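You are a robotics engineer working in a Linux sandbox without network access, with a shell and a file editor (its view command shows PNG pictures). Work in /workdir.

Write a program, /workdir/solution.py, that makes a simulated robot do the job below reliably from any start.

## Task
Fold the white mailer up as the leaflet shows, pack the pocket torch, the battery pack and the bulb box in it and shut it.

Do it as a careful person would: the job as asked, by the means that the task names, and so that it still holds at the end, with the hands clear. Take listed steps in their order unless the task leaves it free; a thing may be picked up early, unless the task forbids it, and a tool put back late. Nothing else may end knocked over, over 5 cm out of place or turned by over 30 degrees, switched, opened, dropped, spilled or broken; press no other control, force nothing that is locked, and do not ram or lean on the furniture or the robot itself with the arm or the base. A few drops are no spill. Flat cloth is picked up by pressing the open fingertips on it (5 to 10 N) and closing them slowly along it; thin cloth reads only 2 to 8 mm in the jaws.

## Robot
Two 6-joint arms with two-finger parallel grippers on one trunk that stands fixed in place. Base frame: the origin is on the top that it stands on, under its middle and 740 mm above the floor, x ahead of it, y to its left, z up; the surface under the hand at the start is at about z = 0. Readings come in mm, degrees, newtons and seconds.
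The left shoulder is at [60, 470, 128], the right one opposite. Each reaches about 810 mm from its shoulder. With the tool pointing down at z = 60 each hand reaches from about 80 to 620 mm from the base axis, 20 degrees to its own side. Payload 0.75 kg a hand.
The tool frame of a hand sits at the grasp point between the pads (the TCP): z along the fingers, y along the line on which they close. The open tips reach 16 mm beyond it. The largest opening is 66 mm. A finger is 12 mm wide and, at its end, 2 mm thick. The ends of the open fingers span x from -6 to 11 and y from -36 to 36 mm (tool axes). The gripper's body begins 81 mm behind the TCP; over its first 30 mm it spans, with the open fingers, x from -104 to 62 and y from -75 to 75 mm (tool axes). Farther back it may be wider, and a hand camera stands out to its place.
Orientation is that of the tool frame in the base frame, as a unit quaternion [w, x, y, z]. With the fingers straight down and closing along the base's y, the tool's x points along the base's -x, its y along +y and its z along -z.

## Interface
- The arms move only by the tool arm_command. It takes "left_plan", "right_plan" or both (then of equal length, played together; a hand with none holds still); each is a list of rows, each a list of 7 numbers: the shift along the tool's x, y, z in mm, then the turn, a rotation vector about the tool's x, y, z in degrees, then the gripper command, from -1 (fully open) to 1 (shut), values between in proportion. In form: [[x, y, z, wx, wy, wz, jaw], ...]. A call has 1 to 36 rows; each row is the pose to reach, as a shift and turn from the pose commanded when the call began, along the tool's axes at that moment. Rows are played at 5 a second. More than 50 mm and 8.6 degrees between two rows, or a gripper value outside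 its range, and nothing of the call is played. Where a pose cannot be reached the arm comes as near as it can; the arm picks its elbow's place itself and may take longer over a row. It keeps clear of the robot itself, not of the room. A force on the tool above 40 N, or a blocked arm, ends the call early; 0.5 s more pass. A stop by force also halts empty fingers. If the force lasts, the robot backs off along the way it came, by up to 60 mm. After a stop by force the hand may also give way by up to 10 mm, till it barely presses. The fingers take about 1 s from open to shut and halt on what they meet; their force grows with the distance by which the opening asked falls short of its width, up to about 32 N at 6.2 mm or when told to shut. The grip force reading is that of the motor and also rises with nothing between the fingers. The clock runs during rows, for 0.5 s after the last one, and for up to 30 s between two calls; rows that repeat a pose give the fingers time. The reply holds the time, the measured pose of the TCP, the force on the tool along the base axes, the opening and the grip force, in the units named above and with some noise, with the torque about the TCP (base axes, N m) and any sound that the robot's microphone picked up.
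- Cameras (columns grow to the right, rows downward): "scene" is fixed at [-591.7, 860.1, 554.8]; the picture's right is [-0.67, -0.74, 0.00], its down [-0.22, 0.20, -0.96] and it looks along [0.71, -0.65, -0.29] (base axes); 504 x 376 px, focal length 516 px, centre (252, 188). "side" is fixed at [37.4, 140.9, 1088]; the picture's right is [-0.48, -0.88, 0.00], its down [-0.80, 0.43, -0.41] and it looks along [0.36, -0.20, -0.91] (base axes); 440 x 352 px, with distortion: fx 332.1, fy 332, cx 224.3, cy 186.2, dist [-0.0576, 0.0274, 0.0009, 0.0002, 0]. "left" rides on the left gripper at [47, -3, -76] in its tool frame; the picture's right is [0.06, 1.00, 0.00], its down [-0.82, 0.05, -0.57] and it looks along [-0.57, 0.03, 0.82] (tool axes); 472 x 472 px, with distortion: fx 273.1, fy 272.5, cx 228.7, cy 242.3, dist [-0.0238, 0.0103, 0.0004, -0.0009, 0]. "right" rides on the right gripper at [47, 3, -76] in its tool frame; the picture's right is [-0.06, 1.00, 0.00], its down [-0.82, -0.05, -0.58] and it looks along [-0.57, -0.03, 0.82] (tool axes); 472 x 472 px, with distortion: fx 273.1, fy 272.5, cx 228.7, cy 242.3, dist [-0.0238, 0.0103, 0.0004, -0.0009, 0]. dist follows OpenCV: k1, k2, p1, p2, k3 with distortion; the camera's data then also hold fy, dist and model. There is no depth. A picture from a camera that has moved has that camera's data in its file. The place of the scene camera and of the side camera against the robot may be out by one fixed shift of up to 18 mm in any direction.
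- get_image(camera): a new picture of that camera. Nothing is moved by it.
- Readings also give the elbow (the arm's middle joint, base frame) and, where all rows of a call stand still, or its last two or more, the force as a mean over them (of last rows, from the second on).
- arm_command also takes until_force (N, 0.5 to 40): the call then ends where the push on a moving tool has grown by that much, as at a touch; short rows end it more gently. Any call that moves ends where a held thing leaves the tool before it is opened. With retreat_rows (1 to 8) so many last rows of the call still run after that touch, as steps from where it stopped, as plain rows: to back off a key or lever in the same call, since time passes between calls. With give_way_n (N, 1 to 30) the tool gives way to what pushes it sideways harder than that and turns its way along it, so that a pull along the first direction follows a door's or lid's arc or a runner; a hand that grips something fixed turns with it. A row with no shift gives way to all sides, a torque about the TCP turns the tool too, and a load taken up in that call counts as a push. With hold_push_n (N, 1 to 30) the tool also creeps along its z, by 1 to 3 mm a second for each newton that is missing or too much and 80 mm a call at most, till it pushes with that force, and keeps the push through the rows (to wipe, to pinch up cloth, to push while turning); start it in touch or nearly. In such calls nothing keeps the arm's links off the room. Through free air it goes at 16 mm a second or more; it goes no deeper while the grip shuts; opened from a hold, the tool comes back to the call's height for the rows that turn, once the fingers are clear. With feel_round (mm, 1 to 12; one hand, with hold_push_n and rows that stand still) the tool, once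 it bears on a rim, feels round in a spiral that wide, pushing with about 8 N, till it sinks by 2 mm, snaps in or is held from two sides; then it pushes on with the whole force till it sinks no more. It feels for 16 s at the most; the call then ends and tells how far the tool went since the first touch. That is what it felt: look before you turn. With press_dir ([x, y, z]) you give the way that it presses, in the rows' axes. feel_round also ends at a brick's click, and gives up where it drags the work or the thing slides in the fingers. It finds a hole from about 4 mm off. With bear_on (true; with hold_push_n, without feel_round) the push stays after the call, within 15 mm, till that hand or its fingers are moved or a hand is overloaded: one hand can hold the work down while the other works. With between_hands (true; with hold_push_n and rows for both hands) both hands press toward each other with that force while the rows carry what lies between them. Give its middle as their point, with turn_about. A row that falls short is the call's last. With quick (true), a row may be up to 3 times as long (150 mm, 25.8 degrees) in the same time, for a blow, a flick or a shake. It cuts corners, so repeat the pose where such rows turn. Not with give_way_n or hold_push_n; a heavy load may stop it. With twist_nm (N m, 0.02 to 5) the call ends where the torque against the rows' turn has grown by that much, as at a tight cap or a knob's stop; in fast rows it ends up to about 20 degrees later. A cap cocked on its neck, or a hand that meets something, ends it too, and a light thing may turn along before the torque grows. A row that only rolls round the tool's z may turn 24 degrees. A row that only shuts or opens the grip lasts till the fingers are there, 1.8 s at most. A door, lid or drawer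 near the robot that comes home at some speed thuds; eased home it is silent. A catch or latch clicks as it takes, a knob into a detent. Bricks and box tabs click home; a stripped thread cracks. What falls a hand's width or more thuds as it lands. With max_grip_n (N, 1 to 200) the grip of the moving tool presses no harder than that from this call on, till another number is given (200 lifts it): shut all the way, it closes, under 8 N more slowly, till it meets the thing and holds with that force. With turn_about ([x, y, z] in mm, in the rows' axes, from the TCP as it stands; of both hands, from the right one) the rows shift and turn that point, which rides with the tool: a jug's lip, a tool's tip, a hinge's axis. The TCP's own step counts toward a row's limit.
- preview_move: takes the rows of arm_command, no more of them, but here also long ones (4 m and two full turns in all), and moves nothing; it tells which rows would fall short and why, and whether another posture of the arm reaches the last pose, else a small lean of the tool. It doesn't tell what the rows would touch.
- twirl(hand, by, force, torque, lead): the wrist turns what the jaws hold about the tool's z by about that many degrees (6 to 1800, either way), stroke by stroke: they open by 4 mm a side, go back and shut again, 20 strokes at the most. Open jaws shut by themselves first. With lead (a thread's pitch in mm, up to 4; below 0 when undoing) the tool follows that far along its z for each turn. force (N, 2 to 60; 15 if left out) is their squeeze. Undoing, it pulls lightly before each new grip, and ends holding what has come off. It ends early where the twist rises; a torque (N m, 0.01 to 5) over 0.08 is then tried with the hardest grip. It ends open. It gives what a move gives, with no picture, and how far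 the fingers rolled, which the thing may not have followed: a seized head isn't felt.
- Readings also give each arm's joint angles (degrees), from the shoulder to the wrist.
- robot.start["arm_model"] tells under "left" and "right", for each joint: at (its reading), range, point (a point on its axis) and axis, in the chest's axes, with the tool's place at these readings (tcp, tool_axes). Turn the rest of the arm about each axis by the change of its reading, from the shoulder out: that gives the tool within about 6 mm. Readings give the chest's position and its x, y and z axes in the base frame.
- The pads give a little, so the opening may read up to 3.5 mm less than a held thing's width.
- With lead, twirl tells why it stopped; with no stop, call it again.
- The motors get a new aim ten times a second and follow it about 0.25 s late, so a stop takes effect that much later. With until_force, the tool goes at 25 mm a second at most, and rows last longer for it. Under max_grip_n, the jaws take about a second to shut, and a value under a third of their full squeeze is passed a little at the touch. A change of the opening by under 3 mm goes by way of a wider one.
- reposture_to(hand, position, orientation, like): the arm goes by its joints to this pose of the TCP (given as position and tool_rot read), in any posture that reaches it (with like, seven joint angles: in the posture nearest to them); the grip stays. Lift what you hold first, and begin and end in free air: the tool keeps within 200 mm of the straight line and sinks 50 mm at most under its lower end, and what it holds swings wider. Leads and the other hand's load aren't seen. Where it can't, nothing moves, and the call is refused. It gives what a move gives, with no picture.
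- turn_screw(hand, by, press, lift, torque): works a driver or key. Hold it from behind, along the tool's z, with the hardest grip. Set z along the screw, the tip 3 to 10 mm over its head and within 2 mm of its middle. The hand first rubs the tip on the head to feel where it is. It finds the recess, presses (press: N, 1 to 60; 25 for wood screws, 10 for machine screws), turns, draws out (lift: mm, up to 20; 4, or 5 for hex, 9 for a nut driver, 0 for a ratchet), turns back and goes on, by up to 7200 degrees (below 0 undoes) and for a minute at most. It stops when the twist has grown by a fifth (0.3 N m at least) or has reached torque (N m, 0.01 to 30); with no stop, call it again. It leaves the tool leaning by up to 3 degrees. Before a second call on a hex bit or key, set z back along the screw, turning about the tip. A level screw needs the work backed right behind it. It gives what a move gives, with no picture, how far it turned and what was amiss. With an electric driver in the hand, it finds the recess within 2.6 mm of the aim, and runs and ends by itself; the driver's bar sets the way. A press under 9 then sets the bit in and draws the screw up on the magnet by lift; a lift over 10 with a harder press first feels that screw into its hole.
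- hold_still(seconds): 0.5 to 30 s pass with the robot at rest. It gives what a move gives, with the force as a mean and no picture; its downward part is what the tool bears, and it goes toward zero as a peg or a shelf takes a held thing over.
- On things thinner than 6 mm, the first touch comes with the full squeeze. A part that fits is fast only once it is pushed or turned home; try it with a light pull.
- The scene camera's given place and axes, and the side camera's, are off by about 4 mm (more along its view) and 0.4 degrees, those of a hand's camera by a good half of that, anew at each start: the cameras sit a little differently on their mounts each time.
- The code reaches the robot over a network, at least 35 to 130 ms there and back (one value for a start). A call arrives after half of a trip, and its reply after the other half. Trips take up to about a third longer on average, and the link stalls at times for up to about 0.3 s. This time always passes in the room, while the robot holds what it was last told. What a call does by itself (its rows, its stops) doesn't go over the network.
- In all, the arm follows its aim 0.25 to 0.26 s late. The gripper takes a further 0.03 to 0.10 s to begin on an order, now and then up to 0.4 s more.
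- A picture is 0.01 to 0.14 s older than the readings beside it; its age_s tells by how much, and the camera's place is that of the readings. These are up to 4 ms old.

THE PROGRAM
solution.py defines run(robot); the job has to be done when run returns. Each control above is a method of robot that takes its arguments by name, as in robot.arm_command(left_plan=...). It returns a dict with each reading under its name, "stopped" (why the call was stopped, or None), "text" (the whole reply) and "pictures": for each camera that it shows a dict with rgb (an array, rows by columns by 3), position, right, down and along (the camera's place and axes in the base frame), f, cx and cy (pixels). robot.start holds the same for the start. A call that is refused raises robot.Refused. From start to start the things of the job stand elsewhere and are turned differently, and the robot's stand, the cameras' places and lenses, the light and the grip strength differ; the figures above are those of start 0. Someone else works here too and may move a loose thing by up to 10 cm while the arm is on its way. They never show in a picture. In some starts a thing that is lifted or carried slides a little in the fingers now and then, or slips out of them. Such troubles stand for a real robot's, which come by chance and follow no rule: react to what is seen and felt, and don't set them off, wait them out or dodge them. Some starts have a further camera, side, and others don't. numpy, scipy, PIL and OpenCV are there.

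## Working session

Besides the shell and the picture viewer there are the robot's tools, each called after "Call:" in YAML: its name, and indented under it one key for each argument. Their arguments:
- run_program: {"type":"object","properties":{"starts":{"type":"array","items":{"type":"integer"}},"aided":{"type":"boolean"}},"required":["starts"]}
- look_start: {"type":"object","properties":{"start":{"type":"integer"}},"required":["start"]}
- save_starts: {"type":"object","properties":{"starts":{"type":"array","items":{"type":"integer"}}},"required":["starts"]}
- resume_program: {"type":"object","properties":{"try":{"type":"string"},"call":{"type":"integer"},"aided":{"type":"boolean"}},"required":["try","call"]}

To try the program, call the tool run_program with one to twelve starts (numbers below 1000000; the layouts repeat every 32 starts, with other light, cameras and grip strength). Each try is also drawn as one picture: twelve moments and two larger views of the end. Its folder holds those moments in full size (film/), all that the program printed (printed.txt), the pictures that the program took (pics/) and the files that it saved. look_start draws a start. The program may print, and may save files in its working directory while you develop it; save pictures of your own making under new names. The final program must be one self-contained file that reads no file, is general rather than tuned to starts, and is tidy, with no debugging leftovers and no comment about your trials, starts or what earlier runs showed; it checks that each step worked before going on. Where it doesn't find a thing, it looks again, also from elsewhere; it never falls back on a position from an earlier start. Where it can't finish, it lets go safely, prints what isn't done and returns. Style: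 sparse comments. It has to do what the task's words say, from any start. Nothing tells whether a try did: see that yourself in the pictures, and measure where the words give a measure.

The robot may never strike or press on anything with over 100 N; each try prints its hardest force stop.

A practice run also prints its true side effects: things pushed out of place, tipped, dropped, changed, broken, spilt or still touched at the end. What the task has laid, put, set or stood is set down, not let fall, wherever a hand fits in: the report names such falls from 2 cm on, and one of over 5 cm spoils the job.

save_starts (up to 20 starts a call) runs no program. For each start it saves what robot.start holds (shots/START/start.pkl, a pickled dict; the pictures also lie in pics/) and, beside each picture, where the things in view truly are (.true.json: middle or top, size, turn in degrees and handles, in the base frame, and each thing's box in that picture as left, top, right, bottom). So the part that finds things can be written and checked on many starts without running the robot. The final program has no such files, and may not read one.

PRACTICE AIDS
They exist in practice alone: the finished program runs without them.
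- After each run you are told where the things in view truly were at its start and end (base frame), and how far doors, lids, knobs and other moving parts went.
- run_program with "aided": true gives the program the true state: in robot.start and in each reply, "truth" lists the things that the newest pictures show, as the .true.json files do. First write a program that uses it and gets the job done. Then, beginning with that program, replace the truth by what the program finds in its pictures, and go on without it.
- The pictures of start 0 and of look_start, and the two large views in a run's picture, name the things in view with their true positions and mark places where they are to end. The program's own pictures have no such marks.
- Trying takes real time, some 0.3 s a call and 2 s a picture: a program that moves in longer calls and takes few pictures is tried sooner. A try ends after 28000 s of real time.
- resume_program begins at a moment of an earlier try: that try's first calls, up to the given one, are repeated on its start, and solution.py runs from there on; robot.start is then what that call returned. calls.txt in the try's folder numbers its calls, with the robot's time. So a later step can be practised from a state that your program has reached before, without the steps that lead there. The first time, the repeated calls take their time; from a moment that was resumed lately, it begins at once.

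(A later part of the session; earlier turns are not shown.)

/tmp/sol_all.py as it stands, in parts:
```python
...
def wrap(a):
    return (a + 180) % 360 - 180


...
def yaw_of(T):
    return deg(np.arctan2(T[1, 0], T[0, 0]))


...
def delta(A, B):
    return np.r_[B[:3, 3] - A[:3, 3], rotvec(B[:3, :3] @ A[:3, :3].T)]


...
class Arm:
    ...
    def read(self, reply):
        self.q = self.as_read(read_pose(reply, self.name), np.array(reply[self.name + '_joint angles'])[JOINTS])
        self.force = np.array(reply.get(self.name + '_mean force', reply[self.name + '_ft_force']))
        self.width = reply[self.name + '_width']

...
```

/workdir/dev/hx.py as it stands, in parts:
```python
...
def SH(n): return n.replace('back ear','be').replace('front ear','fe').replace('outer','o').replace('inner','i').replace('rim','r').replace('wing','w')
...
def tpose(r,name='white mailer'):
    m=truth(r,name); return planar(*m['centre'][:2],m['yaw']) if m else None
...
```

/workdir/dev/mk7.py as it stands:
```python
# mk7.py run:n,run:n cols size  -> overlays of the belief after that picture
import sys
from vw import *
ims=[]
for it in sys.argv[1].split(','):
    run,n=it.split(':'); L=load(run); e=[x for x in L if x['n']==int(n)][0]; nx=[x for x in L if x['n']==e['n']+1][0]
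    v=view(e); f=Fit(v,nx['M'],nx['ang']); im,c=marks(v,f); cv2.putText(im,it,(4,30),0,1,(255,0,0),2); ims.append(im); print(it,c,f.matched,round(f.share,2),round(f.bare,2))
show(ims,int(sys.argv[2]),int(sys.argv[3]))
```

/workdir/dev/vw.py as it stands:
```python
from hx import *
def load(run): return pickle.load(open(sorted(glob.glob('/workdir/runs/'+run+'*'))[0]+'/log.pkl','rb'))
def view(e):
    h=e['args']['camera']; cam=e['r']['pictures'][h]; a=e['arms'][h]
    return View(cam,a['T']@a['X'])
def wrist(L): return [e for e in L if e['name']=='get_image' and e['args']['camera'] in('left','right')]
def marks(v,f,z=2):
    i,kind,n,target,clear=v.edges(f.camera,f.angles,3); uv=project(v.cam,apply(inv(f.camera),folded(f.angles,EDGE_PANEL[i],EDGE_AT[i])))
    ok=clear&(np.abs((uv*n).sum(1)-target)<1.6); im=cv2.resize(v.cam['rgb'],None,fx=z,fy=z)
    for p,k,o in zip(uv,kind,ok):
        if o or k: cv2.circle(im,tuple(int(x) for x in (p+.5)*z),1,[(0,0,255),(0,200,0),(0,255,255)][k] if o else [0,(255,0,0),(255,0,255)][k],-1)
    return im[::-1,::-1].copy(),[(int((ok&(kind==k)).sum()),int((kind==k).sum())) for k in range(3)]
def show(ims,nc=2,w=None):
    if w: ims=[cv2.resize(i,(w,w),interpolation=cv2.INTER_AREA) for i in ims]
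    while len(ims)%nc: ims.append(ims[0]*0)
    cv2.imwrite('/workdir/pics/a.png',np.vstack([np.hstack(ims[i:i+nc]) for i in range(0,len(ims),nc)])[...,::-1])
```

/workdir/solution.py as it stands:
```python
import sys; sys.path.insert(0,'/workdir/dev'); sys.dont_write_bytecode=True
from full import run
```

View /workdir/pics/a.png

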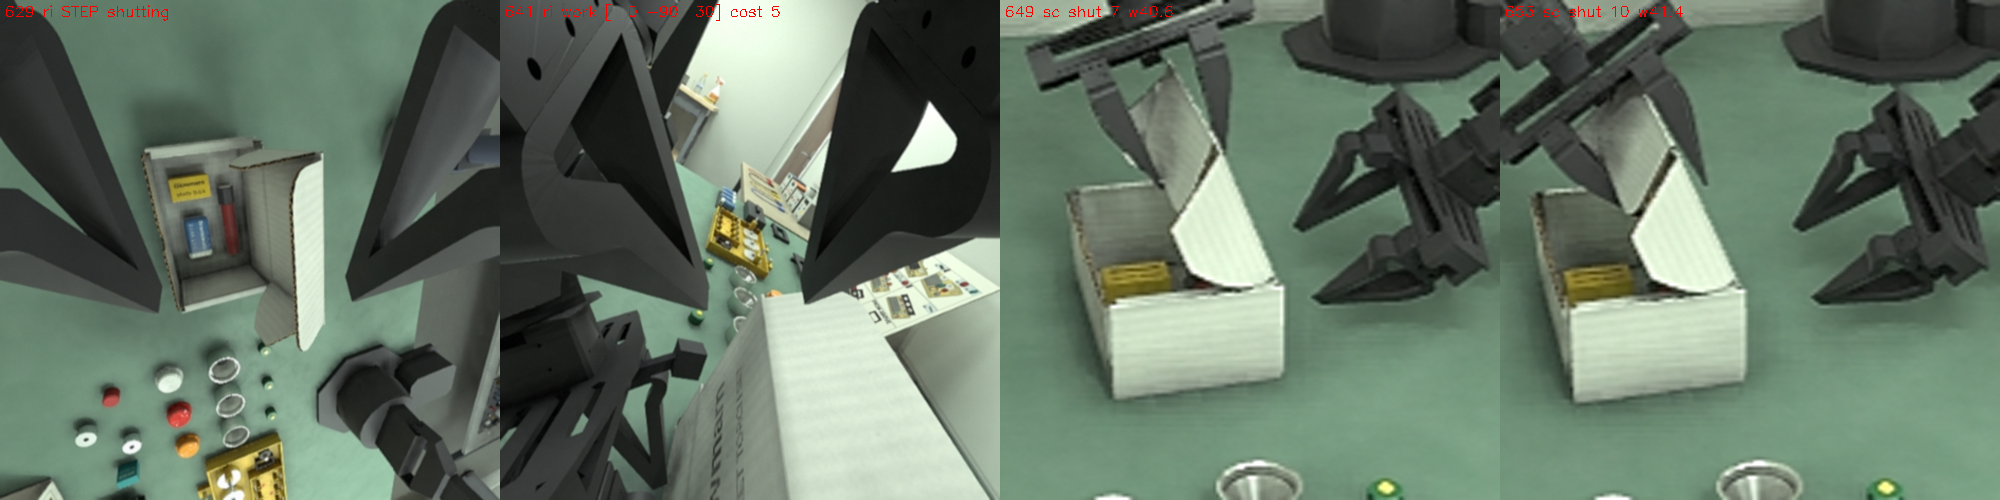

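```bash
cd /workdir/dev; python3 mk7.py 058_start135:535,058_start135:541,058_start135:550 3 640; python3 - <<'E'
from vw import *
L=load('058_start135')
for n in (521,525,536,542,551):
    e=[x for x in L if x['n']==n][0]; print(n,{SH(k):(round(e['ang'].get(k,0)),round(e['ta'][k])) for k in ('back','lid','tuck','wing+')})
e=[x for x in L if x['n']==550][0]; nx=[x for x in L if x['n']==551][0]; v=view(e)
for a in (40,50,64,80,95):
    f=Fit(v,nx['M'],{**nx['ang'],'wing+':a},{'back':2,'lid':8,'wing+':8},reaches=(24,14,8,5,3)); print(a,round(f.angles['wing+']),round(f.angles['lid']),f.matched,round(f.score),round(f.stray,2))
E
```

```text
058_start135:535 [(1, 8), (196, 313), (29, 71)] 228 0.63 0.01
058_start135:541 [(0, 2), (24, 55), (8, 12)] 33 0.44 0.0
058_start135:550 [(2, 9), (154, 235), (23, 54)] 177 0.65 0.01
521 {'back': (89, 86), 'lid': (-4, 1), 'tuck': (16, 13), 'w+': (1, 0)}
525 {'back': (89, 86), 'lid': (-4, 1), 'tuck': (16, 13), 'w+': (1, 0)}
536 {'back': (91, 85), 'lid': (-8, 0), 'tuck': (16, 13), 'w+': (45, 43)}
542 {'back': (91, 85), 'lid': (-8, 13), 'tuck': (16, 13), 'w+': (45, 99)}
551 {'back': (92, 86), 'lid': (-9, 0), 'tuck': (16, 13), 'w+': (95, 64)}
40 40 -10 168 115 0.02
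50 61 -10 176 131 0.01
64 65 -10 186 145 0.01
80 80 -10 172 131 0.01
95 95 -10 172 131 0.01
```

View /workdir/pics/a.png

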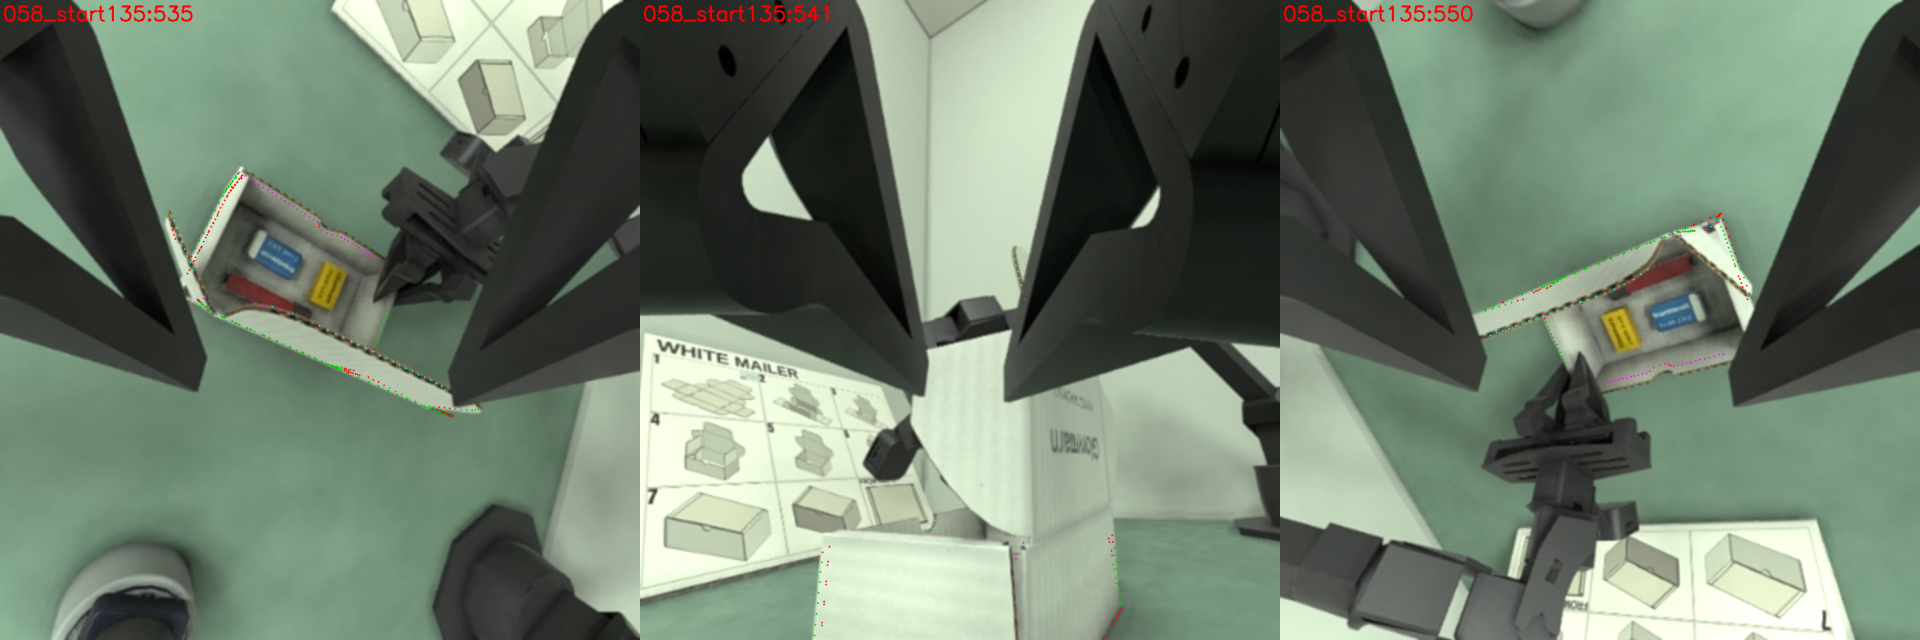

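```bash
cd /workdir/dev; grep -h ' cal ' ../runs/05[78]*/dbg.txt | cut -c1-130; cat > tc.py <<'E'
from vw import *
import sys
for run in sorted(glob.glob('/workdir/runs/'+sys.argv[1]+'*')):
    run=run.split('/')[-1]; L=load(run); R={'left':[],'right':[]}
    for e in wrist(L):
        P=tpose(e['r'])
        if P is None or e['n']<150 or e['tag'].startswith(('work','item','prised')): continue
        v=view(e); ta={k:e['ta'].get(k,0) for k in PANELS}
        f=Fit(v,P,ta,{},(.01,)*3,(12,3),WIDE)
        if f.share>.65 and f.matched>120:
            C=P@f.camera; d=delta(v.C,C); R[e['args']['camera']].append(np.r_[d[:3],d[:3]@v.C[:3,2],f.share])
    print(run[-3:],*[f'{h[0]} n{len(r)} mean {np.mean(r,0)} sd {np.std(r,0)[:4]}' for h,r in R.items() if r])
E
OMP_NUM_THREADS=1 timeout 500 python3 tc.py 058
```

```text
 25 cal 15 10 [-0.2  0.4 -0.5  0.2  1.5  1.5] [ 1.3  0.7 -0.3 -4.   0.6  4.2]: M(3,-1,0)
 23 cal 14 9 [-0.6  0.  -0.2  1.8  0.4 -3. ] [ 1.1 -0.3  0.5 -0.9 -1.7 -1.6]: M(-1,1,0)
 26 cal 19 10 [ 2.3  0.7 -0.4 -4.1 -2.8  4.3] [ 0.3  0.2 -0.6 -1.6  0.3 -1.2]: M(2,0,1)
 24 cal 15 10 [-1.5 -0.2  0.6  2.3 -0.6  0.9] [-0.3 -0.  -0.   2.2 -2.8 -0.8]: M(7,1,0)
 24 cal 20 10 [ 1.1  0.6 -0.1 -2.1 -1.   1.4] [-0.8  0.1  0.1  1.7  1.4  1.8]: M(2,2,1)
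 22 cal 13 9 [-1.2  0.1 -0.2  2.2  1.5 -0.3] [ 1.8  0.6 -0.3 -4.5 -0.5 -0. ]: M(0,2,-2)
 24 cal 18 10 [-0.2  0.3  0.2 -3.   2.3  0.3] [-1.3 -0.4  0.5  5.1 -1.   0.7]: M(6,-1,-1)
 25 cal 18 10 [ 0.4  0.1 -0.3  1.3 -1.3  1.1] [ 0.5  0.1  0.1 -1.6  0.7 -1.2]: M(-1,-2,0)
 25 cal 14 10 [ 1.9  0.2  0.  -3.6 -0.7  0.3] [-0.6  0.  -0.1  1.2  2.   3.3]: M(-2,-6,0)
 24 cal 9 10 [-0.1  0.1 -0.2  2.1 -1.2  1.1] [-1.1 -0.1  0.1  0.8  1.9  2.3]: M(-3,2,1)
 25 cal 10 10 [-0.3 -0.3  0.   1.9  0.2  1.8] [ 0.4 -0.1  0.3 -0.7  0.5  1.5]: M(-2,2,0)
 24 cal 12 10 [ 0.4  0.2 -0.3 -0.5 -1.4 -3.9] [-1.3 -0.2  0.5  2.3 -1.1  4. ]: M(-3,-2,0)
131 l n10 mean [ 2.8 -7.4 -1.2  4.2  0.8] sd [2.5 1.8 2.4 2.4] r n28 mean [ 0.5 -5.6 -0.5 -1.9  0.8] sd [1.8 1.2 1.5 2.3]
132 l n12 mean [ 0.7  4.  -1.1 -1.1  0.8] sd [1.5 1.9 1.1 1.6] r n32 mean [ 2.4  1.8 -0.9  1.4  0.8] sd [1.6 2.2 1.5 1.7]
133 l n11 mean [ 2.1 -0.1 -2.2  1.7  0.8] sd [2.2 2.2 1.8 2.5] r n20 mean [ 5.  -1.  -1.   0.6  0.8] sd [1.6 1.1 1.1 1.6]
134 l n12 mean [-1.2  2.6 -0.6 -0.7  0.8] sd [1.5 2.2 1.1 1.4] r n31 mean [ 2.1  3.4 -0.4  2.   0.8] sd [2.2 2.2 1.3 1.6]
135 l n11 mean [ 2.3  3.2 -2.4  0.9  0.8] sd [0.9 2.3 2.1 2.2] r n31 mean [3.8 0.  0.  0.4 0.8] sd [2.2 2.7 1.7 2.2]
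138 l n11 mean [-3.9  0.2 -3.3  2.1  0.8] sd [3.4 2.3 2.3 2.5] r n27 mean [-3.8  0.6 -0.9  1.2  0.8] sd [2.8 1.9 1.7 1.6]
```

```bash
cd /workdir/dev; cat > tb.py <<'E'
# benchmark of close-up looks
from vw import *
import re,sys,collections
from multiprocessing import Pool
def fr(a,s=1):
    f={}
    if a.get('back',0)>45: f.update(back=2*s,lid=2*s,tuck=4*s,**{'wing+':4*s,'wing-':4*s})
    if a.get('front',0)>45>a.get('rim-',0): f['front']=2*s
    return f
V={'cur':lambda v,M,a:Fit(v,M,a),'free':lambda v,M,a:Fit(v,M,a,fr(a)),'free3':lambda v,M,a:Fit(v,M,a,fr(a),(3,3,1)),'free2':lambda v,M,a:Fit(v,M,a,fr(a,1.5),(2,2,.6))}
def one(run):
    L=load(run); lines=open(f'/workdir/runs/{run}/dbg.txt').read().split('\n'); o=[]; step=''; off={'left':[],'right':[]}; rows=[]
    for p,l in zip(lines,lines[1:]):
        if 'STEP' in l: step=l.split('STEP')[1].split(':')[0]; k=0
        if 'TROUBLE' in l and 'laying' not in step: break
        if ' look ' not in l or 'laying' in step: continue
        n=int(l.split()[0]); e=[x for x in L if x['n']==n][0]; P=tpose(e['r'])
        if e['name']!='get_image' or P is None: continue
        v=view(e); h=e['args']['camera']
        if ' work ' not in p:
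            f=Fit(v,P,{k:e['ta'].get(k,0) for k in PANELS},{},(8,8,3),(2,.4),WIDE[2:])
            if f.share>.6: off[h].append(np.r_[(f.M-P)[:2,3],wrap(yaw_of(f.M)-yaw_of(P))])
            continue
        k+=1; Ms=[e['M']]
        for fn in V.values():
            f=fn(v,e['M'],e['ang']); Ms.append(f.M if f.good else e['M'])
        rows.append((step+' '+h[0]+str(min(k,3)),h,P,Ms))
    return [(s,[np.r_[(M-P)[:2,3],wrap(yaw_of(M)-yaw_of(P))]-np.mean(off[h],0) for M in Ms]) for s,h,P,Ms in rows]
R=sum(Pool(2).map(one,[r.split('/')[-1] for r in sorted(glob.glob('/workdir/runs/'+sys.argv[1]+'*'))]),[])
G=collections.defaultdict(list)
for s,r in R: G[s].append(r)
print(['none',*V])
for s,r in G.items():
    r=np.array(r); d=norm(r[:,:,:2],axis=2); print(f'{s:22s}{len(r):3d} rms',np.sqrt((d**2).mean(0)),'max',d.max(0),'yaw',np.sqrt((r[:,:,2]**2).mean(0)))
E
OMP_NUM_THREADS=1 OPENBLAS_NUM_THREADS=1 timeout 570 python3 tb.py '05[78]'
```

```text
['none', 'cur', 'free', 'free3', 'free2']
 the front wall r1     12 rms [2.3 1.2 1.2 1.1 1.1] max [4.1 1.9 1.9 1.8 1.6] yaw [0.2 0.3 0.3 0.2 0.2]
 the front wall l2      9 rms [2.3 2.  2.  2.1 2.1] max [3.8 3.2 3.2 3.3 3.4] yaw [0.3 0.4 0.4 0.3 0.3]
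 the back wall l1      12 rms [1.6 2.  2.  1.6 1.3] max [2.8 3.7 3.7 3.2 2.7] yaw [0.3 0.5 0.5 0.4 0.3]
 the back wall l2       7 rms [1.6 1.8 1.8 1.7 1.7] max [2.6 3.  3.  2.9 2.8] yaw [0.3 0.3 0.3 0.3 0.3]
 the back wall r3       7 rms [2.3 1.5 1.5 1.3 1.2] max [3.5 2.6 2.6 2.5 2.4] yaw [0.3 0.3 0.3 0.3 0.3]
 the back wall l3      18 rms [1.9 3.3 3.3 2.3 2. ] max [3.7 9.9 9.9 6.5 5.2] yaw [0.3 0.4 0.4 0.4 0.4]
 the left ears r1      12 rms [1.9 1.8 2.1 1.8 1.7] max [3.  3.2 3.2 3.  3.1] yaw [0.3 0.3 0.3 0.3 0.2]
 the left ears l2      12 rms [2.7 3.5 3.1 2.8 2.5] max [4.3 5.6 5.1 4.6 4.1] yaw [0.5 1.5 1.5 1.2 1. ]
 the left ears l3      12 rms [6.9 4.9 1.9 4.8 5.5] max [14.7 14.7  3.5 14.7 14.7] yaw [2.1 1.3 1.1 1.2 1.6]
 the right ears l1     11 rms [1.7 1.4 1.8 1.7 1.6] max [3.1 2.2 2.8 2.7 2.6] yaw [0.2 0.2 0.2 0.2 0.2]
 the right ears r2     11 rms [2.1 2.6 2.6 2.1 1.7] max [3.3 4.2 4.1 3.2 3.1] yaw [0.3 0.3 0.3 0.3 0.3]
 the right ears r3     11 rms [3.6 2.7 2.8 2.8 2.8] max [5.  4.  4.  4.  4.2] yaw [0.3 0.3 0.3 0.3 0.3]
 the right wall r1     10 rms [1.6 2.7 2.3 2.1 1.9] max [3.2 5.  3.8 3.7 3.5] yaw [0.3 0.3 0.3 0.2 0.2]
 the right wall r2     10 rms [1.7 2.4 2.4 2.1 1.8] max [2.9 5.8 5.8 4.7 3.8] yaw [0.3 0.3 0.3 0.2 0.2]
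 the right wall r3     10 rms [1.6 3.1 3.1 2.6 2.3] max [2.4 7.3 7.3 6.1 5.1] yaw [0.3 0.4 0.4 0.4 0.4]
 the left wall r1       9 rms [1.4 2.8 2.8 2.3 2.1] max [2.5 3.9 3.9 3.6 3.3] yaw [0.4 0.4 0.4 0.4 0.4]
 the left wall l2       9 rms [1.4 1.7 1.7 1.4 1.3] max [2.  2.8 2.8 2.1 1.9] yaw [0.4 0.4 0.4 0.3 0.3]
 the left wall l3       9 rms [1.5 2.2 2.2 2.  1.8] max [3.2 4.3 4.3 3.7 3.2] yaw [0.4 0.4 0.4 0.4 0.4]
 packing r1             9 rms [1.7 2.9 2.9 2.2 2.1] max [3.9 4.  4.  3.9 3.8] yaw [0.3 0.3 0.3 0.3 0.3]
 packing l2             9 rms [2.8 2.5 2.5 2.5 2.6] max [5.3 4.5 4.5 4.6 4.7] yaw [0.4 0.4 0.4 0.4 0.4]
 packing r3            27 rms [2.2 2.6 2.6 2.5 2.4] max [4.9 4.9 4.9 4.9 4.9] yaw [0.4 0.3 0.3 0.3 0.3]
 the left wing r1       9 rms [1.4 1.6 1.6 1.5 1.5] max [2.1 3.2 3.2 3.1 2.9] yaw [0.3 0.4 0.4 0.4 0.4]
 the left wing l2       9 rms [3.2 3.8 3.6 3.1 2.8] max [5.3 7.2 5.8 4.8 4.4] yaw [0.4 1.  1.2 1.  0.7]
 the left wing l3       9 rms [4.1 4.2 2.4 2.9 3.2] max [6.3 6.3 4.1 4.7 5.1] yaw [0.5 0.5 0.9 0.5 0.5]
 the tuck flap l1       8 rms [2.5 2.6 2.6 2.5 2.3] max [5.4 5.4 5.4 5.4 5.4] yaw [0.4 0.6 0.6 0.5 0.4]
 the tuck flap r2       8 rms [3.8 2.8 3.2 3.3 3.4] max [5.3 3.8 4.  4.3 4.6] yaw [0.4 0.3 0.4 0.3 0.3]
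 the right wing r1      8 rms [2.6 2.6 2.9 2.3 2.4] max [3.5 5.1 5.2 4.7 4.5] yaw [0.2 0.6 0.5 0.2 0.3]
 the right wing r2      8 rms [2.9 3.9 3.3 3.  2.8] max [4.6 9.1 6.9 6.2 5.4] yaw [0.4 1.  1.  0.5 0.4]
 shutting l1            8 rms [2.9 2.6 2.5 2.3 2.1] max [4.4 4.6 4.2 3.8 3.2] yaw [0.5 0.3 0.3 0.3 0.4]
 shutting r2            8 rms [4.8 5.9 4.  4.4 4.5] max [ 7.9 10.9  6.4  7.2  7.5] yaw [1.8 1.2 0.8 1.3 1.5]
 the front wall r2      3 rms [1.4 1.4 1.4 1.4 1.4] max [2.  1.8 1.8 1.8 1.8] yaw [0.4 0.4 0.4 0.4 0.4]
 the front wall l3      3 rms [2.1 1.8 1.8 1.6 1.4] max [2.9 2.7 2.7 2.4 2.1] yaw [0.4 0.4 0.4 0.4 0.4]
 the front wall r3      4 rms [1.3 1.1 1.1 1.1 1.1] max [1.6 1.3 1.3 1.2 1.2] yaw [0.4 0.4 0.4 0.4 0.4]
 the back wall r2       5 rms [3.7 1.8 1.8 1.6 1.6] max [5.1 2.9 2.8 2.2 1.9] yaw [0.5 0.4 0.4 0.4 0.4]
```

```bash
cd /workdir; ls; wc -l src/*; cat mk.sh; cat rs.sh; ls dev; nproc
```

```text
bak
dev
mk.sh
pics
rs.sh
runs
shots
solution.py
src
start0
tbl.py
tbl2.py
tbl3.py
  160 src/a_geo.py
  111 src/b_model.py
  206 src/c_see.py
  336 src/d_arm.py
  204 src/e_look.py
  239 src/f_hands.py
  392 src/g_job.py
 1648 total
#!/bin/bash
cat > /workdir/solution.py <<EOF
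import sys; sys.path.insert(0,'/workdir/dev'); sys.dont_write_bytecode=True
from $1 import run
EOF
#!/bin/bash
# rs.sh run call [last step]
echo "{\"run\":\"$1\",\"call\":$2,\"last\":${3:-99}}" > /workdir/dev/res.json; /workdir/mk.sh res
bot0.py
build.py
core.py
dbg.py
dry.sh
ed.py
exp1.py
exp2.py
exp3.py
exp4.py
exp5.py
exp_cal.py
exp_trk.py
fake.py
fk.py
full.py
geo.py
hx.py
lg.py
mk6.py
mk7.py
model.py
ov.py
p58.py
res.json
res.py
sh.sh
sheet.py
sol.py
sum.sh
t1.py
t2.py
t3.py
t4.py
t5.py
t6.py
t7.py
t8.py
t9.py
ta.py
tb.py
tc.py
te.py
tf.py
tg.py
tl.py
tmpl.npy
tmpl.py
tr.py
trp.py
ts.py
tsd.py
tsd2.py
upto.py
vw.py
wing.py
x1.py
x2.py
x3.py
2
```

```bash
cd /workdir; cat src/g_job.py
```

```text
# ---------------------------------------------------------------- the job

FRONT = ['front', 'front ear+', 'front ear-']
BACK = ['back', 'back ear+', 'back ear-', 'lid', 'tuck', 'wing+', 'wing-']
WALLS = {'front': (), 'back': ()}
# where the hands reach best for the long walls, the side walls, the packing, the left wing and the lid
FOR_WALLS, FOR_SIDES = planar(218, -118, 0), planar(290, -90, 90)
FOR_PACKING = {'left': planar(290, 20, 90), 'right': planar(290, -50, 90)}
FOR_WING, FOR_LID = planar(310, -20, 90), planar(310, 45, 90)
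# place in the mailer, the hand's tilt away from the lid, its rolls, and whether it grips the item lengthwise
PACKING = {TORCH: ((12, 22), 26, (90, -90), False), BATTERY: ((22, -20), 3, (180,), True),
           BULB: ((-38, -16), 3, (180,), False)}


class Job(Hands):
    def prise(self, arm, name, length, along, peak=40):
        """Raises a flat flap: one fingertip stands by its crease, the other pinches its cut edge and lifts it."""
        def plan(finger):
            H = self.M @ crease(name, self.angles)
            return [H @ tool(aim(180, tilt - a, 90 * finger), [length - 61, along, z], w, finger) for a, z, w in track]

        lifting = (0, 0, 0, 0, 0, 2, 5, 8, *np.linspace(12, peak, 7), *[peak] * 12)
        track = [(0, 25, 66), (0, .5, 66), (0, .5, 63), *[(a, .5, 60) for a in lifting]]
        for tilt in (2.4, 2.9, 2, 2.6, 3.2):
            if self.bent(name) > 9.5:
                return
            poses = self.work(arm, plan, (1, -1), 66, [name])
            self.move(arm, *poses[:2], mm=6)
            self.bear(arm, 8)
            self.follow(arm, poses[2:10], openings=[45] * 8, max_grip_n=6)
            arm.press = 13
            self.follow(arm, poses[10:])
            self.note(f'prised {arm.width}')
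            self.grip(arm, 66, max_grip_n=200)
            arm.press = 0
            self.move(arm, raised(poses[-1], 20), raised(poses[0], 45), degrees=8)
            self.settle(arm, 3)
            self.adopt(self.weigh(self.picture(arm), [(self.M, self.angles)], {name: (12, 24)}, (12, 12, 4), WIDE[1:]), [name])
        need(self.bent(name) > 9.5, f'the {name} flap does not come up')

    def sweep(self, arm, track, moving, turns=(0,), rolls=(90, -90), leans=(0,), holder=None):
        """Poses that take a fingertip along a track of (point, crease frame, tilt, opening).

        The hand points against the frame's z, tilted toward its crease; a negative opening names the leading finger."""
        def plan(variant):
            turn, roll, lean = variant
            return [self.M @ tool(H[:3, :3] @ aim(180 + turn, tilt, roll) @ rot(EY * lean * sin(roll)), point, w, -sin(roll))
                    for point, H, tilt, w in track]

        return self.work(arm, plan, list(itertools.product(turns, rolls, leans)), abs(track[0][3]), moving, holder)

    def wedge(self, name, bent, radius, along, tilt):
        """A row of a track that squeezes a flap toward its parent, with a fingertip behind each."""
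        angles = {**self.angles, **bent}
        H, point = crease(name, angles), on_flap(name, angles, radius, along)
        return point, H, tilt, -max(0, (apply(inv(H), point)[2] + 2.5) / sin(tilt))

    def arc(self, name, along, rows, opening=0):
        H = crease(name, self.angles)
        return [(on_flap(name, {**self.angles, name: a}, r, along), H, tilt, opening) for a, r, tilt in rows]

    def lay_out(self):
        """Sets aside the items that are in the way and slides the blank to where both hands reach it."""
        walls_up = folded({'front': 90, 'back': 90}, GRID_PANEL, GRID_AT)[::2]
        later = [(blend(FOR_WALLS, FOR_SIDES, t), walls_up, 22 + 8 * t) for t in np.linspace(0, 1, 9)]
        later.append((FOR_WALLS, GRID_AT[::2], 30))
        for _ in range(11):
            self.park(self.left)
            self.survey(self.right)
            steps, places = self.way_to(FOR_WALLS)
            swept = later + [(M, GRID_AT[::2], 18) for M in places]
            keep_off = np.concatenate([np.c_[apply(M, P), np.full(len(P), margin)] for M, P, margin in swept])
            for name in ITEMS:
                if self.holder(name) or distance(item_spheres(name, self.seek(name)), keep_off) < 0:
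                    self.put_aside(self.pick(name), keep_off)
            self.note(f'view steps {steps.ravel()}')
            if alike(self.M, FOR_WALLS, 14, 5):
                return
            step = steps.sum(0) * [1, 1, 0] if abs(steps[1, 2]) < 4 else steps[0] if norm(steps[0]) > 15 else steps[1]
            self.park(self.left)
            self.slide(step / np.ceil(max(1, abs(step[2]) / 85)) * (1, 1, 1.15))
        need(alike(self.M, FOR_WALLS, 35, 10), 'the blank does not get to its place')

    def fold_front(self):
        arm, holder = self.right, self.left
        self.park(holder)
        self.survey(arm, {'front': (20, 55, 88)})
        if self.bent('front') < 80:
            self.prise(arm, 'front', 62.5, 40)
            rows = [(25, 85, 45), (0, 75, 45), (3, 53, 45)] + [(a, 53 - a / 25, 45) for a in (*range(15, 151, 15), 154)]
            holding = [(15, 38, -90)], [{'front': a} for a in (60, 120, 150)]
            poses = self.sweep(arm, self.arc('front', 30, rows), FRONT, (0, 20, -20), holder=holding)
            self.move(arm, *poses[:3], mm=6)
            self.move(arm, *poses[3:], mm=10)
            self.call('hold_still', seconds=10)
            self.note('over')
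            self.move(arm, *poses[:5:-1], raised(poses[0], 50), mm=15)
            self.angles.update({'front': 88, 'front ear+': -12, 'front ear-': -12})
            self.note('front done#')
            self.lift_off(holder)
            self.park(holder)
            self.survey(arm, {'front': (20, 55), 'front ear+': (), 'front ear-': ()})
        need(self.bent('front') > 78, 'the front wall does not stay up')

    def fold_back(self):
        arm, holder = self.left, self.right
        holding = [(-185, -12, 30), (-185, -12, 0), (-185, -12, 60), (180, -12, 150)], [{'back': a} for a in range(30, 151, 20)]
        self.park(holder)
        self.survey(arm, {'back': (35, 70, 88), 'tuck': (20,)})
        if self.bent('back') < 45:
            self.prise(arm, 'tuck', 56.8, 0)
            rows = [(10, 240, 40), (0, 230, 40), (2, 205, 40)] + [(a, 204, max(40, 10 + a / 3)) for a in range(10, 141, 10)]
            poses = self.sweep(arm, self.arc('back', -20, rows, 66), BACK, (0, 20, -20), holder=holding)
            self.move(arm, *poses[:3], mm=6)
            self.move(arm, *poses[3:], mm=15, rest=12)
            self.note('over')
            self.move(arm, *poses[:10:-1], pose(None, self.M[:3, :3] @ [0, 170, 5]) @ poses[11], mm=15)
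            self.angles['back'], holding = 70, None
            self.note('raised#')
        if self.bent('back') < 80:
            rows = [(35, 110, 55), (50, 50, 55)] + [(a, 50 - a / 40, 55) for a in (*range(60, 151, 15), 154)]
            poses = self.sweep(arm, self.arc('back', -45, rows), BACK, (0, 15, -15), holder=holding)
            self.move(arm, *poses, mm=8)
            self.insist(arm, poses[-1])
            self.call('hold_still', seconds=10)
            self.note('dwelt')
            self.move(arm, *poses[:2:-1], poses[0], mm=12)
            self.angles['back'] = 88
            self.note('back done#')
            self.lift_off(holder)
            self.park(arm)
            self.survey(holder, {'back': (35, 65), 'lid': (), 'tuck': ()})
        need(self.bent('back') > 78, 'the back wall does not stay up')

    def bring(self, side, wall, goal):
        self.seize(side, wall, None if alike(self.M, goal) else goal)

    def fold_ears(self, side):
        arm, H = self.hands[side], crease('outer' + MARK[side], {})
        names = [f'{wall} ear{MARK[side]}' for wall in ('back', 'front')]
        self.bring(-side, 'front', FOR_SIDES)
        self.survey(arm, {**WALLS, **dict.fromkeys(names, (0, 45, 85))})
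        for name, way, twist in zip(names, (side, -side), (22, 10)):
            if self.bent(name) > 65:
                continue
            track = [(on_flap(name, {**self.angles, name: a}, 38, 17 * way, 5),
                      H @ planar(0, 0, -way * np.interp(a, (0, 150), (-5, twist))), 52, 0)
                     for a in (-50, *range(-30, 136, 15), 153)]
            track.insert(0, (track[0][0] + [55 * side, 0, 40], *track[0][1:]))
            poses = self.sweep(arm, track, [name], (0, 10, -10), (90, -90, 180))
            self.move(arm, *poses, mm=8, rest=18)
            self.note('ear over')
            self.move(arm, *poses[:8:-1], back(poses[9], 50), mm=15)
            self.angles[name] = 86
            self.note('ear done#')
        self.survey(arm, {**WALLS, **dict.fromkeys(names, (0, 45))})
        need(min(map(self.bent, names)) > 60, 'an ear does not stay in')

    def upright(self, arm, side):
        """Takes the lid by a wing and brings the back wall upright."""
        def plan(variant):
            A, B = (self.across('lid', {'back': a}, 55, -100 * side, *variant) for a in ((self.bent('back') + 90) / 2, 94))
            return [back(A, 65), A, B, back(B, 70)]

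        poses = self.work(arm, plan, list(itertools.product(-side * np.array([45, 60, 75]), (1, -1))), 66)
        self.move(arm, *poses[:3], openings=[66, 66, 6], mm=8, rest=6)
        self.grip(arm, 50)
        self.move(arm, poses[3], mm=20)
        self.angles['back'] = 88
        self.note('upright')
        self.survey(arm, WALLS)

    def fold_side(self, side):
        """Raises a side wall and rolls its inner half over, between the fingers, till the tabs are in their slots."""
        arm = self.hands[side]
        names = outer, rim, inner = [part + MARK[side] for part in ('outer', 'rim', 'inner')]
        self.seize(-side, 'front' if side < 0 else 'outer')
        self.survey(arm, {**WALLS, **({outer: (0, 55), rim: (0, 55), inner: ()} if self.bent(inner) > 9.5 else {})})
        if side < 0 and self.bent('back') < 87:
            self.upright(arm, side)
        self.prise(arm, inner, 60.7, -15 * side, 36)
        H = crease(outer, self.angles)

        def row(wall, top, flap, radius, tilt, opening):
            point = on_flap(inner, {outer: wall, rim: top, inner: flap}, radius, -20 * side)
            return point, H, tilt, -(min(66, (90.5 - side * point[0]) / cos(tilt)) if opening is None else opening)

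        rise = [(0, 0, 25, 85, 40, 0), (0, 0, 0, 75, 40, 0), (0, 0, 3, 51, 40, 0), (0, 0, 20, 50, 40, 0),
                (12, 8, 24, 49, 40, 0), *[(wall, 8, 26, 49, 42, 0) for wall in (25, 40, 55, 70, 82, 93)]]
        leave = [(wall, 0, 10, 49, 48, 0) for wall in (70, 45, 20)]
        roll = [(20, 3, 15, 8, 52, 0), (40, 3, 15, 8, 52, 0), (55, 3, 15, 8, 48, 20), (70, 3, 15, 8, 44, 50),
                (88, 3, 15, 8, 40, 66), (89, 25, 18, 9, 40, 66), (88, 50, 20, 11, 40, 66), (88, 75, 22, 14, 40, 66),
                (88, 100, 25, 19, 40, 66)]
        lower = [(90, 95, 40, 31, 32, None), (90, 90, 55, 42, 24, None), (90, 85, 72, 47, 17, None)]
        track = [row(*r) for r in rise + leave + roll + lower]
        track += [(np.array([side * (90.3 - w * cos(tilt) / 2), -20, 15 + w * sin(tilt) / 2]), H, tilt, 0)
                  for tilt, w in ((15, 20), (7, 14), (0, 10), (-6, 10))]
        poses, openings = self.sweep(arm, track, names), [abs(r[3]) for r in track]
        self.move(arm, *poses[:11], mm=8, rest=12)
        self.angles[outer], self.clicks = 55, 0
        self.move(arm, *poses[11:15], mm=12)
        self.move(arm, *poses[15:19], openings=openings[15:19], mm=7)
        self.move(arm, *poses[19:23], openings=openings[19:23], mm=4, rest=15)
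        self.note('rim')
        self.angles.update({rim: 55, inner: 35})
        self.move(arm, *poses[23:26], openings=openings[23:26], mm=5)
        self.note('rolled')
        for _ in range(5):
            self.move(arm, poses[-4], openings=[26], mm=5)
            self.grip(arm, 0, max_grip_n=200)
            self.move(arm, *poses[-3:], mm=3, degrees=2.5)
            self.note(f'turn {arm.width}')
            self.grip(arm, 26)
            if self.clicks >= 2:
                break
        self.move(arm, poses[-2], raised(poses[-2], 90), mm=15)
        self.note('side done#')
        need(self.clicks >= 2, 'the tabs of a side wall do not click home')
        self.angles.update(dict.fromkeys([*names, 'front', 'back ear' + MARK[side], 'front ear' + MARK[side]], 90))

    def put_in(self, name):
        def plan(roll):
            T = self.M @ tool(aim(90, tilt, roll) @ rot(EY * arm.lean), [x, y + tilt / 10, CARD + 4.5 + tilt / 12])
            return [back(T, 90), T]

        (x, y), tilt, rolls, lengthwise = PACKING[name]
        if not self.holder(name):
            arm = self.nearer(self.seek(name)[:3, 3])
            if not alike(self.M, FOR_PACKING[arm.name]):
                self.seize(-1, 'outer', FOR_PACKING[arm.name])
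            self.release(self.right)
            self.park(self.other(arm))
            self.survey(arm, {'lid': ()})
        arm = self.pick(name, lengthwise)
        self.set_down(arm, self.work(arm, plan, rolls, None)[1], 90)
        self.inside.add(name)
        self.note('put#')

    def pack(self):
        def within(place):
            return np.all(np.abs(apply(inv(self.M), place[:3, 3])[:2]) < (78, 52))

        for name in PACKING:
            if name not in self.inside:
                self.put_in(name)
        self.park(self.left)
        view = self.survey(self.right, tilts=(4, 9)).view
        for name in PACKING:
            if not any(within(place) for _, place in view.find(name, CARD)):
                self.note(f'view unseen {name}')
                if self.search(name) and not within(self.items[name]):
                    self.inside.remove(name)
        need(len(self.inside) == len(PACKING), 'an item lies outside the mailer')

    def twist(self, arm, name, steps, radius, along, leans, rest):
        """Takes a flap between the fingers and turns it through the steps (lid, flap); the last two ease it back."""
        def plan(variant):
            way = [self.across(name, {'lid': lid, name: flap}, radius, along, *variant) for lid, flap in steps]
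            return [back(way[0], 85), *way, back(way[-1], 85)]

        steps = [(self.bent('lid'), self.bent(name)), *steps]
        poses = self.work(arm, plan, list(itertools.product(leans, (1, -1))), 46, [name] + ['lid'] * (name == 'tuck'))
        self.move(arm, *poses[:2], mm=10)
        self.grip(arm, 0, max_grip_n=200)
        self.move(arm, *poses[2:-3], mm=7, rest=rest)
        self.note(f'{name} twisted {arm.width}#')
        self.move(arm, *poses[-3:-1], mm=10, degrees=6)
        self.grip(arm, 36)
        self.move(arm, poses[-1], mm=15)
        self.angles[name] = steps[-1][1]
        self.note(f'{name} left')

    def bend_tuck(self):
        self.bring(1, 'outer', FOR_LID)
        self.survey(self.right, {'lid': (14,), 'tuck': (20, 56)})
        if self.bent('tuck') < 48:
            steps = [(-4, 40), (-8, 52), (-11, 65), (-13, 80), (-15, 95), (-16, 106), (-6, 80), (3, 58)]
            self.twist(self.right, 'tuck', steps, 11, 0, (40, 50), 20)
            self.survey(self.right, {'lid': (14,), 'tuck': (20,)})
        need(self.bent('tuck') > 45, 'the tuck flap does not stay bent')

    def fold_wing(self, side):
        """Bends a wing half way, as pushing on a flat one would only tip the lid, then squeezes it onto the lid."""
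        arm, name = self.hands[side], 'wing' + MARK[side]
        self.bring(-side, 'outer', FOR_WING if side > 0 else FOR_LID)
        self.bear(self.other(arm), 8)
        self.survey(arm, {'lid': (14,), name: (0, 45, 95)})
        if self.bent(name) < 25:
            steps = [(self.bent('lid'), a) for a in (25, 45, 65, 84, 64, 42)]
            self.twist(arm, name, steps, 15, 56 * side, side * np.array([20, 35, 50]), 8)
            self.survey(arm, {'lid': (14,), name: (0,)})
        need(self.bent(name) > 25, 'a wing does not stay bent')
        if self.bent(name) < 88:
            first = min(60, self.bent(name)) - 20
            track = [self.wedge(name, {name: a}, 43, 55 * side, min(120, 180 - a / 2))
                     for a in (first, *np.linspace(first, 100, 5), 120, 140, 160, 168)]
            track[0] = (track[0][0] + track[0][1][:3, :3] @ [45, 0, -25], *track[0][1:])
            poses, openings = self.sweep(arm, track, [name], leans=side * np.array([15, 30, 42])), [abs(r[3]) for r in track]
            self.move(arm, *poses[1:], openings=openings[1:], mm=7)
            self.note('wing over')
            self.call('hold_still', seconds=5)
            self.move(arm, *poses[-2:3:-1], openings=openings[-2:3:-1], mm=15)
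            self.move(arm, back(poses[4], 60), mm=15)
            self.angles[name] = 95
            self.note('wing done#')
            self.survey(arm, {'lid': (14,), name: (0, 50)})
        need(self.bent(name) > 84, 'a wing does not stay folded')

    def prop(self, arm):
        """Stands the open fingers against the back wall, so that the mailer cannot slide away."""
        def plan(variant):
            T = self.M @ tool(rot(EY * variant[0]) @ aim(-90, *variant[1:]), [0, 60, 32])
            return [back(T, 45), T]

        self.move(arm, *self.work(arm, plan, list(itertools.product((0, 20, 35), (45, 55), (0, 180))), 66), mm=6)
        self.note('propped')

    def shut(self):
        """Squeezes the tuck flap toward the lid, steers it in behind the front wall and presses the lid down."""
        arm = self.right
        self.release(self.left)
        self.park(self.left)
        self.survey(arm, {'lid': (0, 15, 30, 50), 'tuck': ()})
        if self.failures < 3:
            self.prop(self.left)
        start, track = self.bent('lid') + self.bent('back') - 90, []
        if start < 72:
            steps = [(3, 80, 120), (8, 100, 124), (20, 112, 124), *[(lid, 118, 124) for lid in (30, 40, 50, 58, 64, 69)]]
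            track = [self.wedge('tuck', {}, 33, 0, 116)] * 2
            track += [self.wedge('tuck', {'back': 90, 'lid': max(lid, start), 'tuck': tuck}, 33, 0, tilt)
                      for lid, tuck, tilt in steps]
        for lid, tilt in ((72, 126), (77, 138), (83, 150), (90, 165), (93, 168)):
            angles = {'back': 90, 'lid': lid}
            track.append((on_flap('lid', angles, 67, 0, 2.5), crease('tuck', angles), tilt, 62))
        track[0] = (track[0][0] + track[0][1][:3, :3] @ [28, 0, -35], *track[0][1:])
        poses, lag = self.sweep(arm, track, ['lid', 'tuck', 'wing+', 'wing-'], leans=(0, 15, 30, 45)), np.zeros(3)
        for i in range(1, len(poses)):
            self.move(arm, pose(None, lag) @ poses[i], openings=[abs(track[i][3])], mm=7, degrees=3)
            if 2 < i < len(poses) - 2:
                lag += .7 * (poses[i] - arm.at)[:3, 3]
                lag *= min(1, 14 / (norm(lag) + .01))
            self.note(f'shut {i} w{arm.width}' + '#' * (i in (7, 10)))
        self.bear(arm, 8)
        self.call('hold_still', seconds=10)
        above = (arm.at - poses[-1])[2, 3]
        self.note(f'above {above:.1f}')
        self.lift_off(arm)
        self.angles.update(back=90, lid=90, tuck=90)
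        self.move(self.left, back(self.left.goal, 45))
        self.park(self.left)
        self.note('shut done#')
        stray = self.survey(arm, {'lid': (5, 30, 55)}, (42,)).stray
        need(above < 8 and self.bent('lid') > 72 and stray < .08, 'the lid does not stay shut')

    def finish(self):
        self.recover()
        for arm in self.arms:
            if arm.holds:
                self.put_aside(arm, np.c_[apply(self.M, folded(self.angles, GRID_PANEL, GRID_AT)), np.full(len(GRID_AT), 20)])
            self.park(arm)

    def steps(self):
        return [('finding the things', self.take_stock), ('laying the blank ready', self.lay_out),
                ('the front wall', self.fold_front), ('the back wall', self.fold_back),
                ('the left ears', lambda: self.fold_ears(1)), ('the right ears', lambda: self.fold_ears(-1)),
                ('the right wall', lambda: self.fold_side(-1)), ('the left wall', lambda: self.fold_side(1)),
                ('packing', self.pack), ('the left wing', lambda: self.fold_wing(1)), ('the tuck flap', self.bend_tuck),
                ('the right wing', lambda: self.fold_wing(-1)), ('shutting', self.shut)]

    def do(self):
        steps = self.steps()
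        while steps and self.failures < 5:
            try:
                self.note(f'STEP {steps[0][0]}')
                steps[0][1]()
                steps, self.failures = steps[1:], 0
            except (Trouble, self.robot.Refused) as trouble:
                print(f'At {steps[0][0]}: {trouble}')
                self.note(f'TROUBLE {trouble}#')
                self.failures += 1
                self.recover()
        print('Not done: ' + ', '.join(what for what, _ in steps) if steps else 'The mailer is folded, packed and shut.')
        try:
            self.finish()
        except (Trouble, self.robot.Refused) as trouble:
            print(f'At taking the hands away: {trouble}')


def run(robot):
    Job(robot).do()
```

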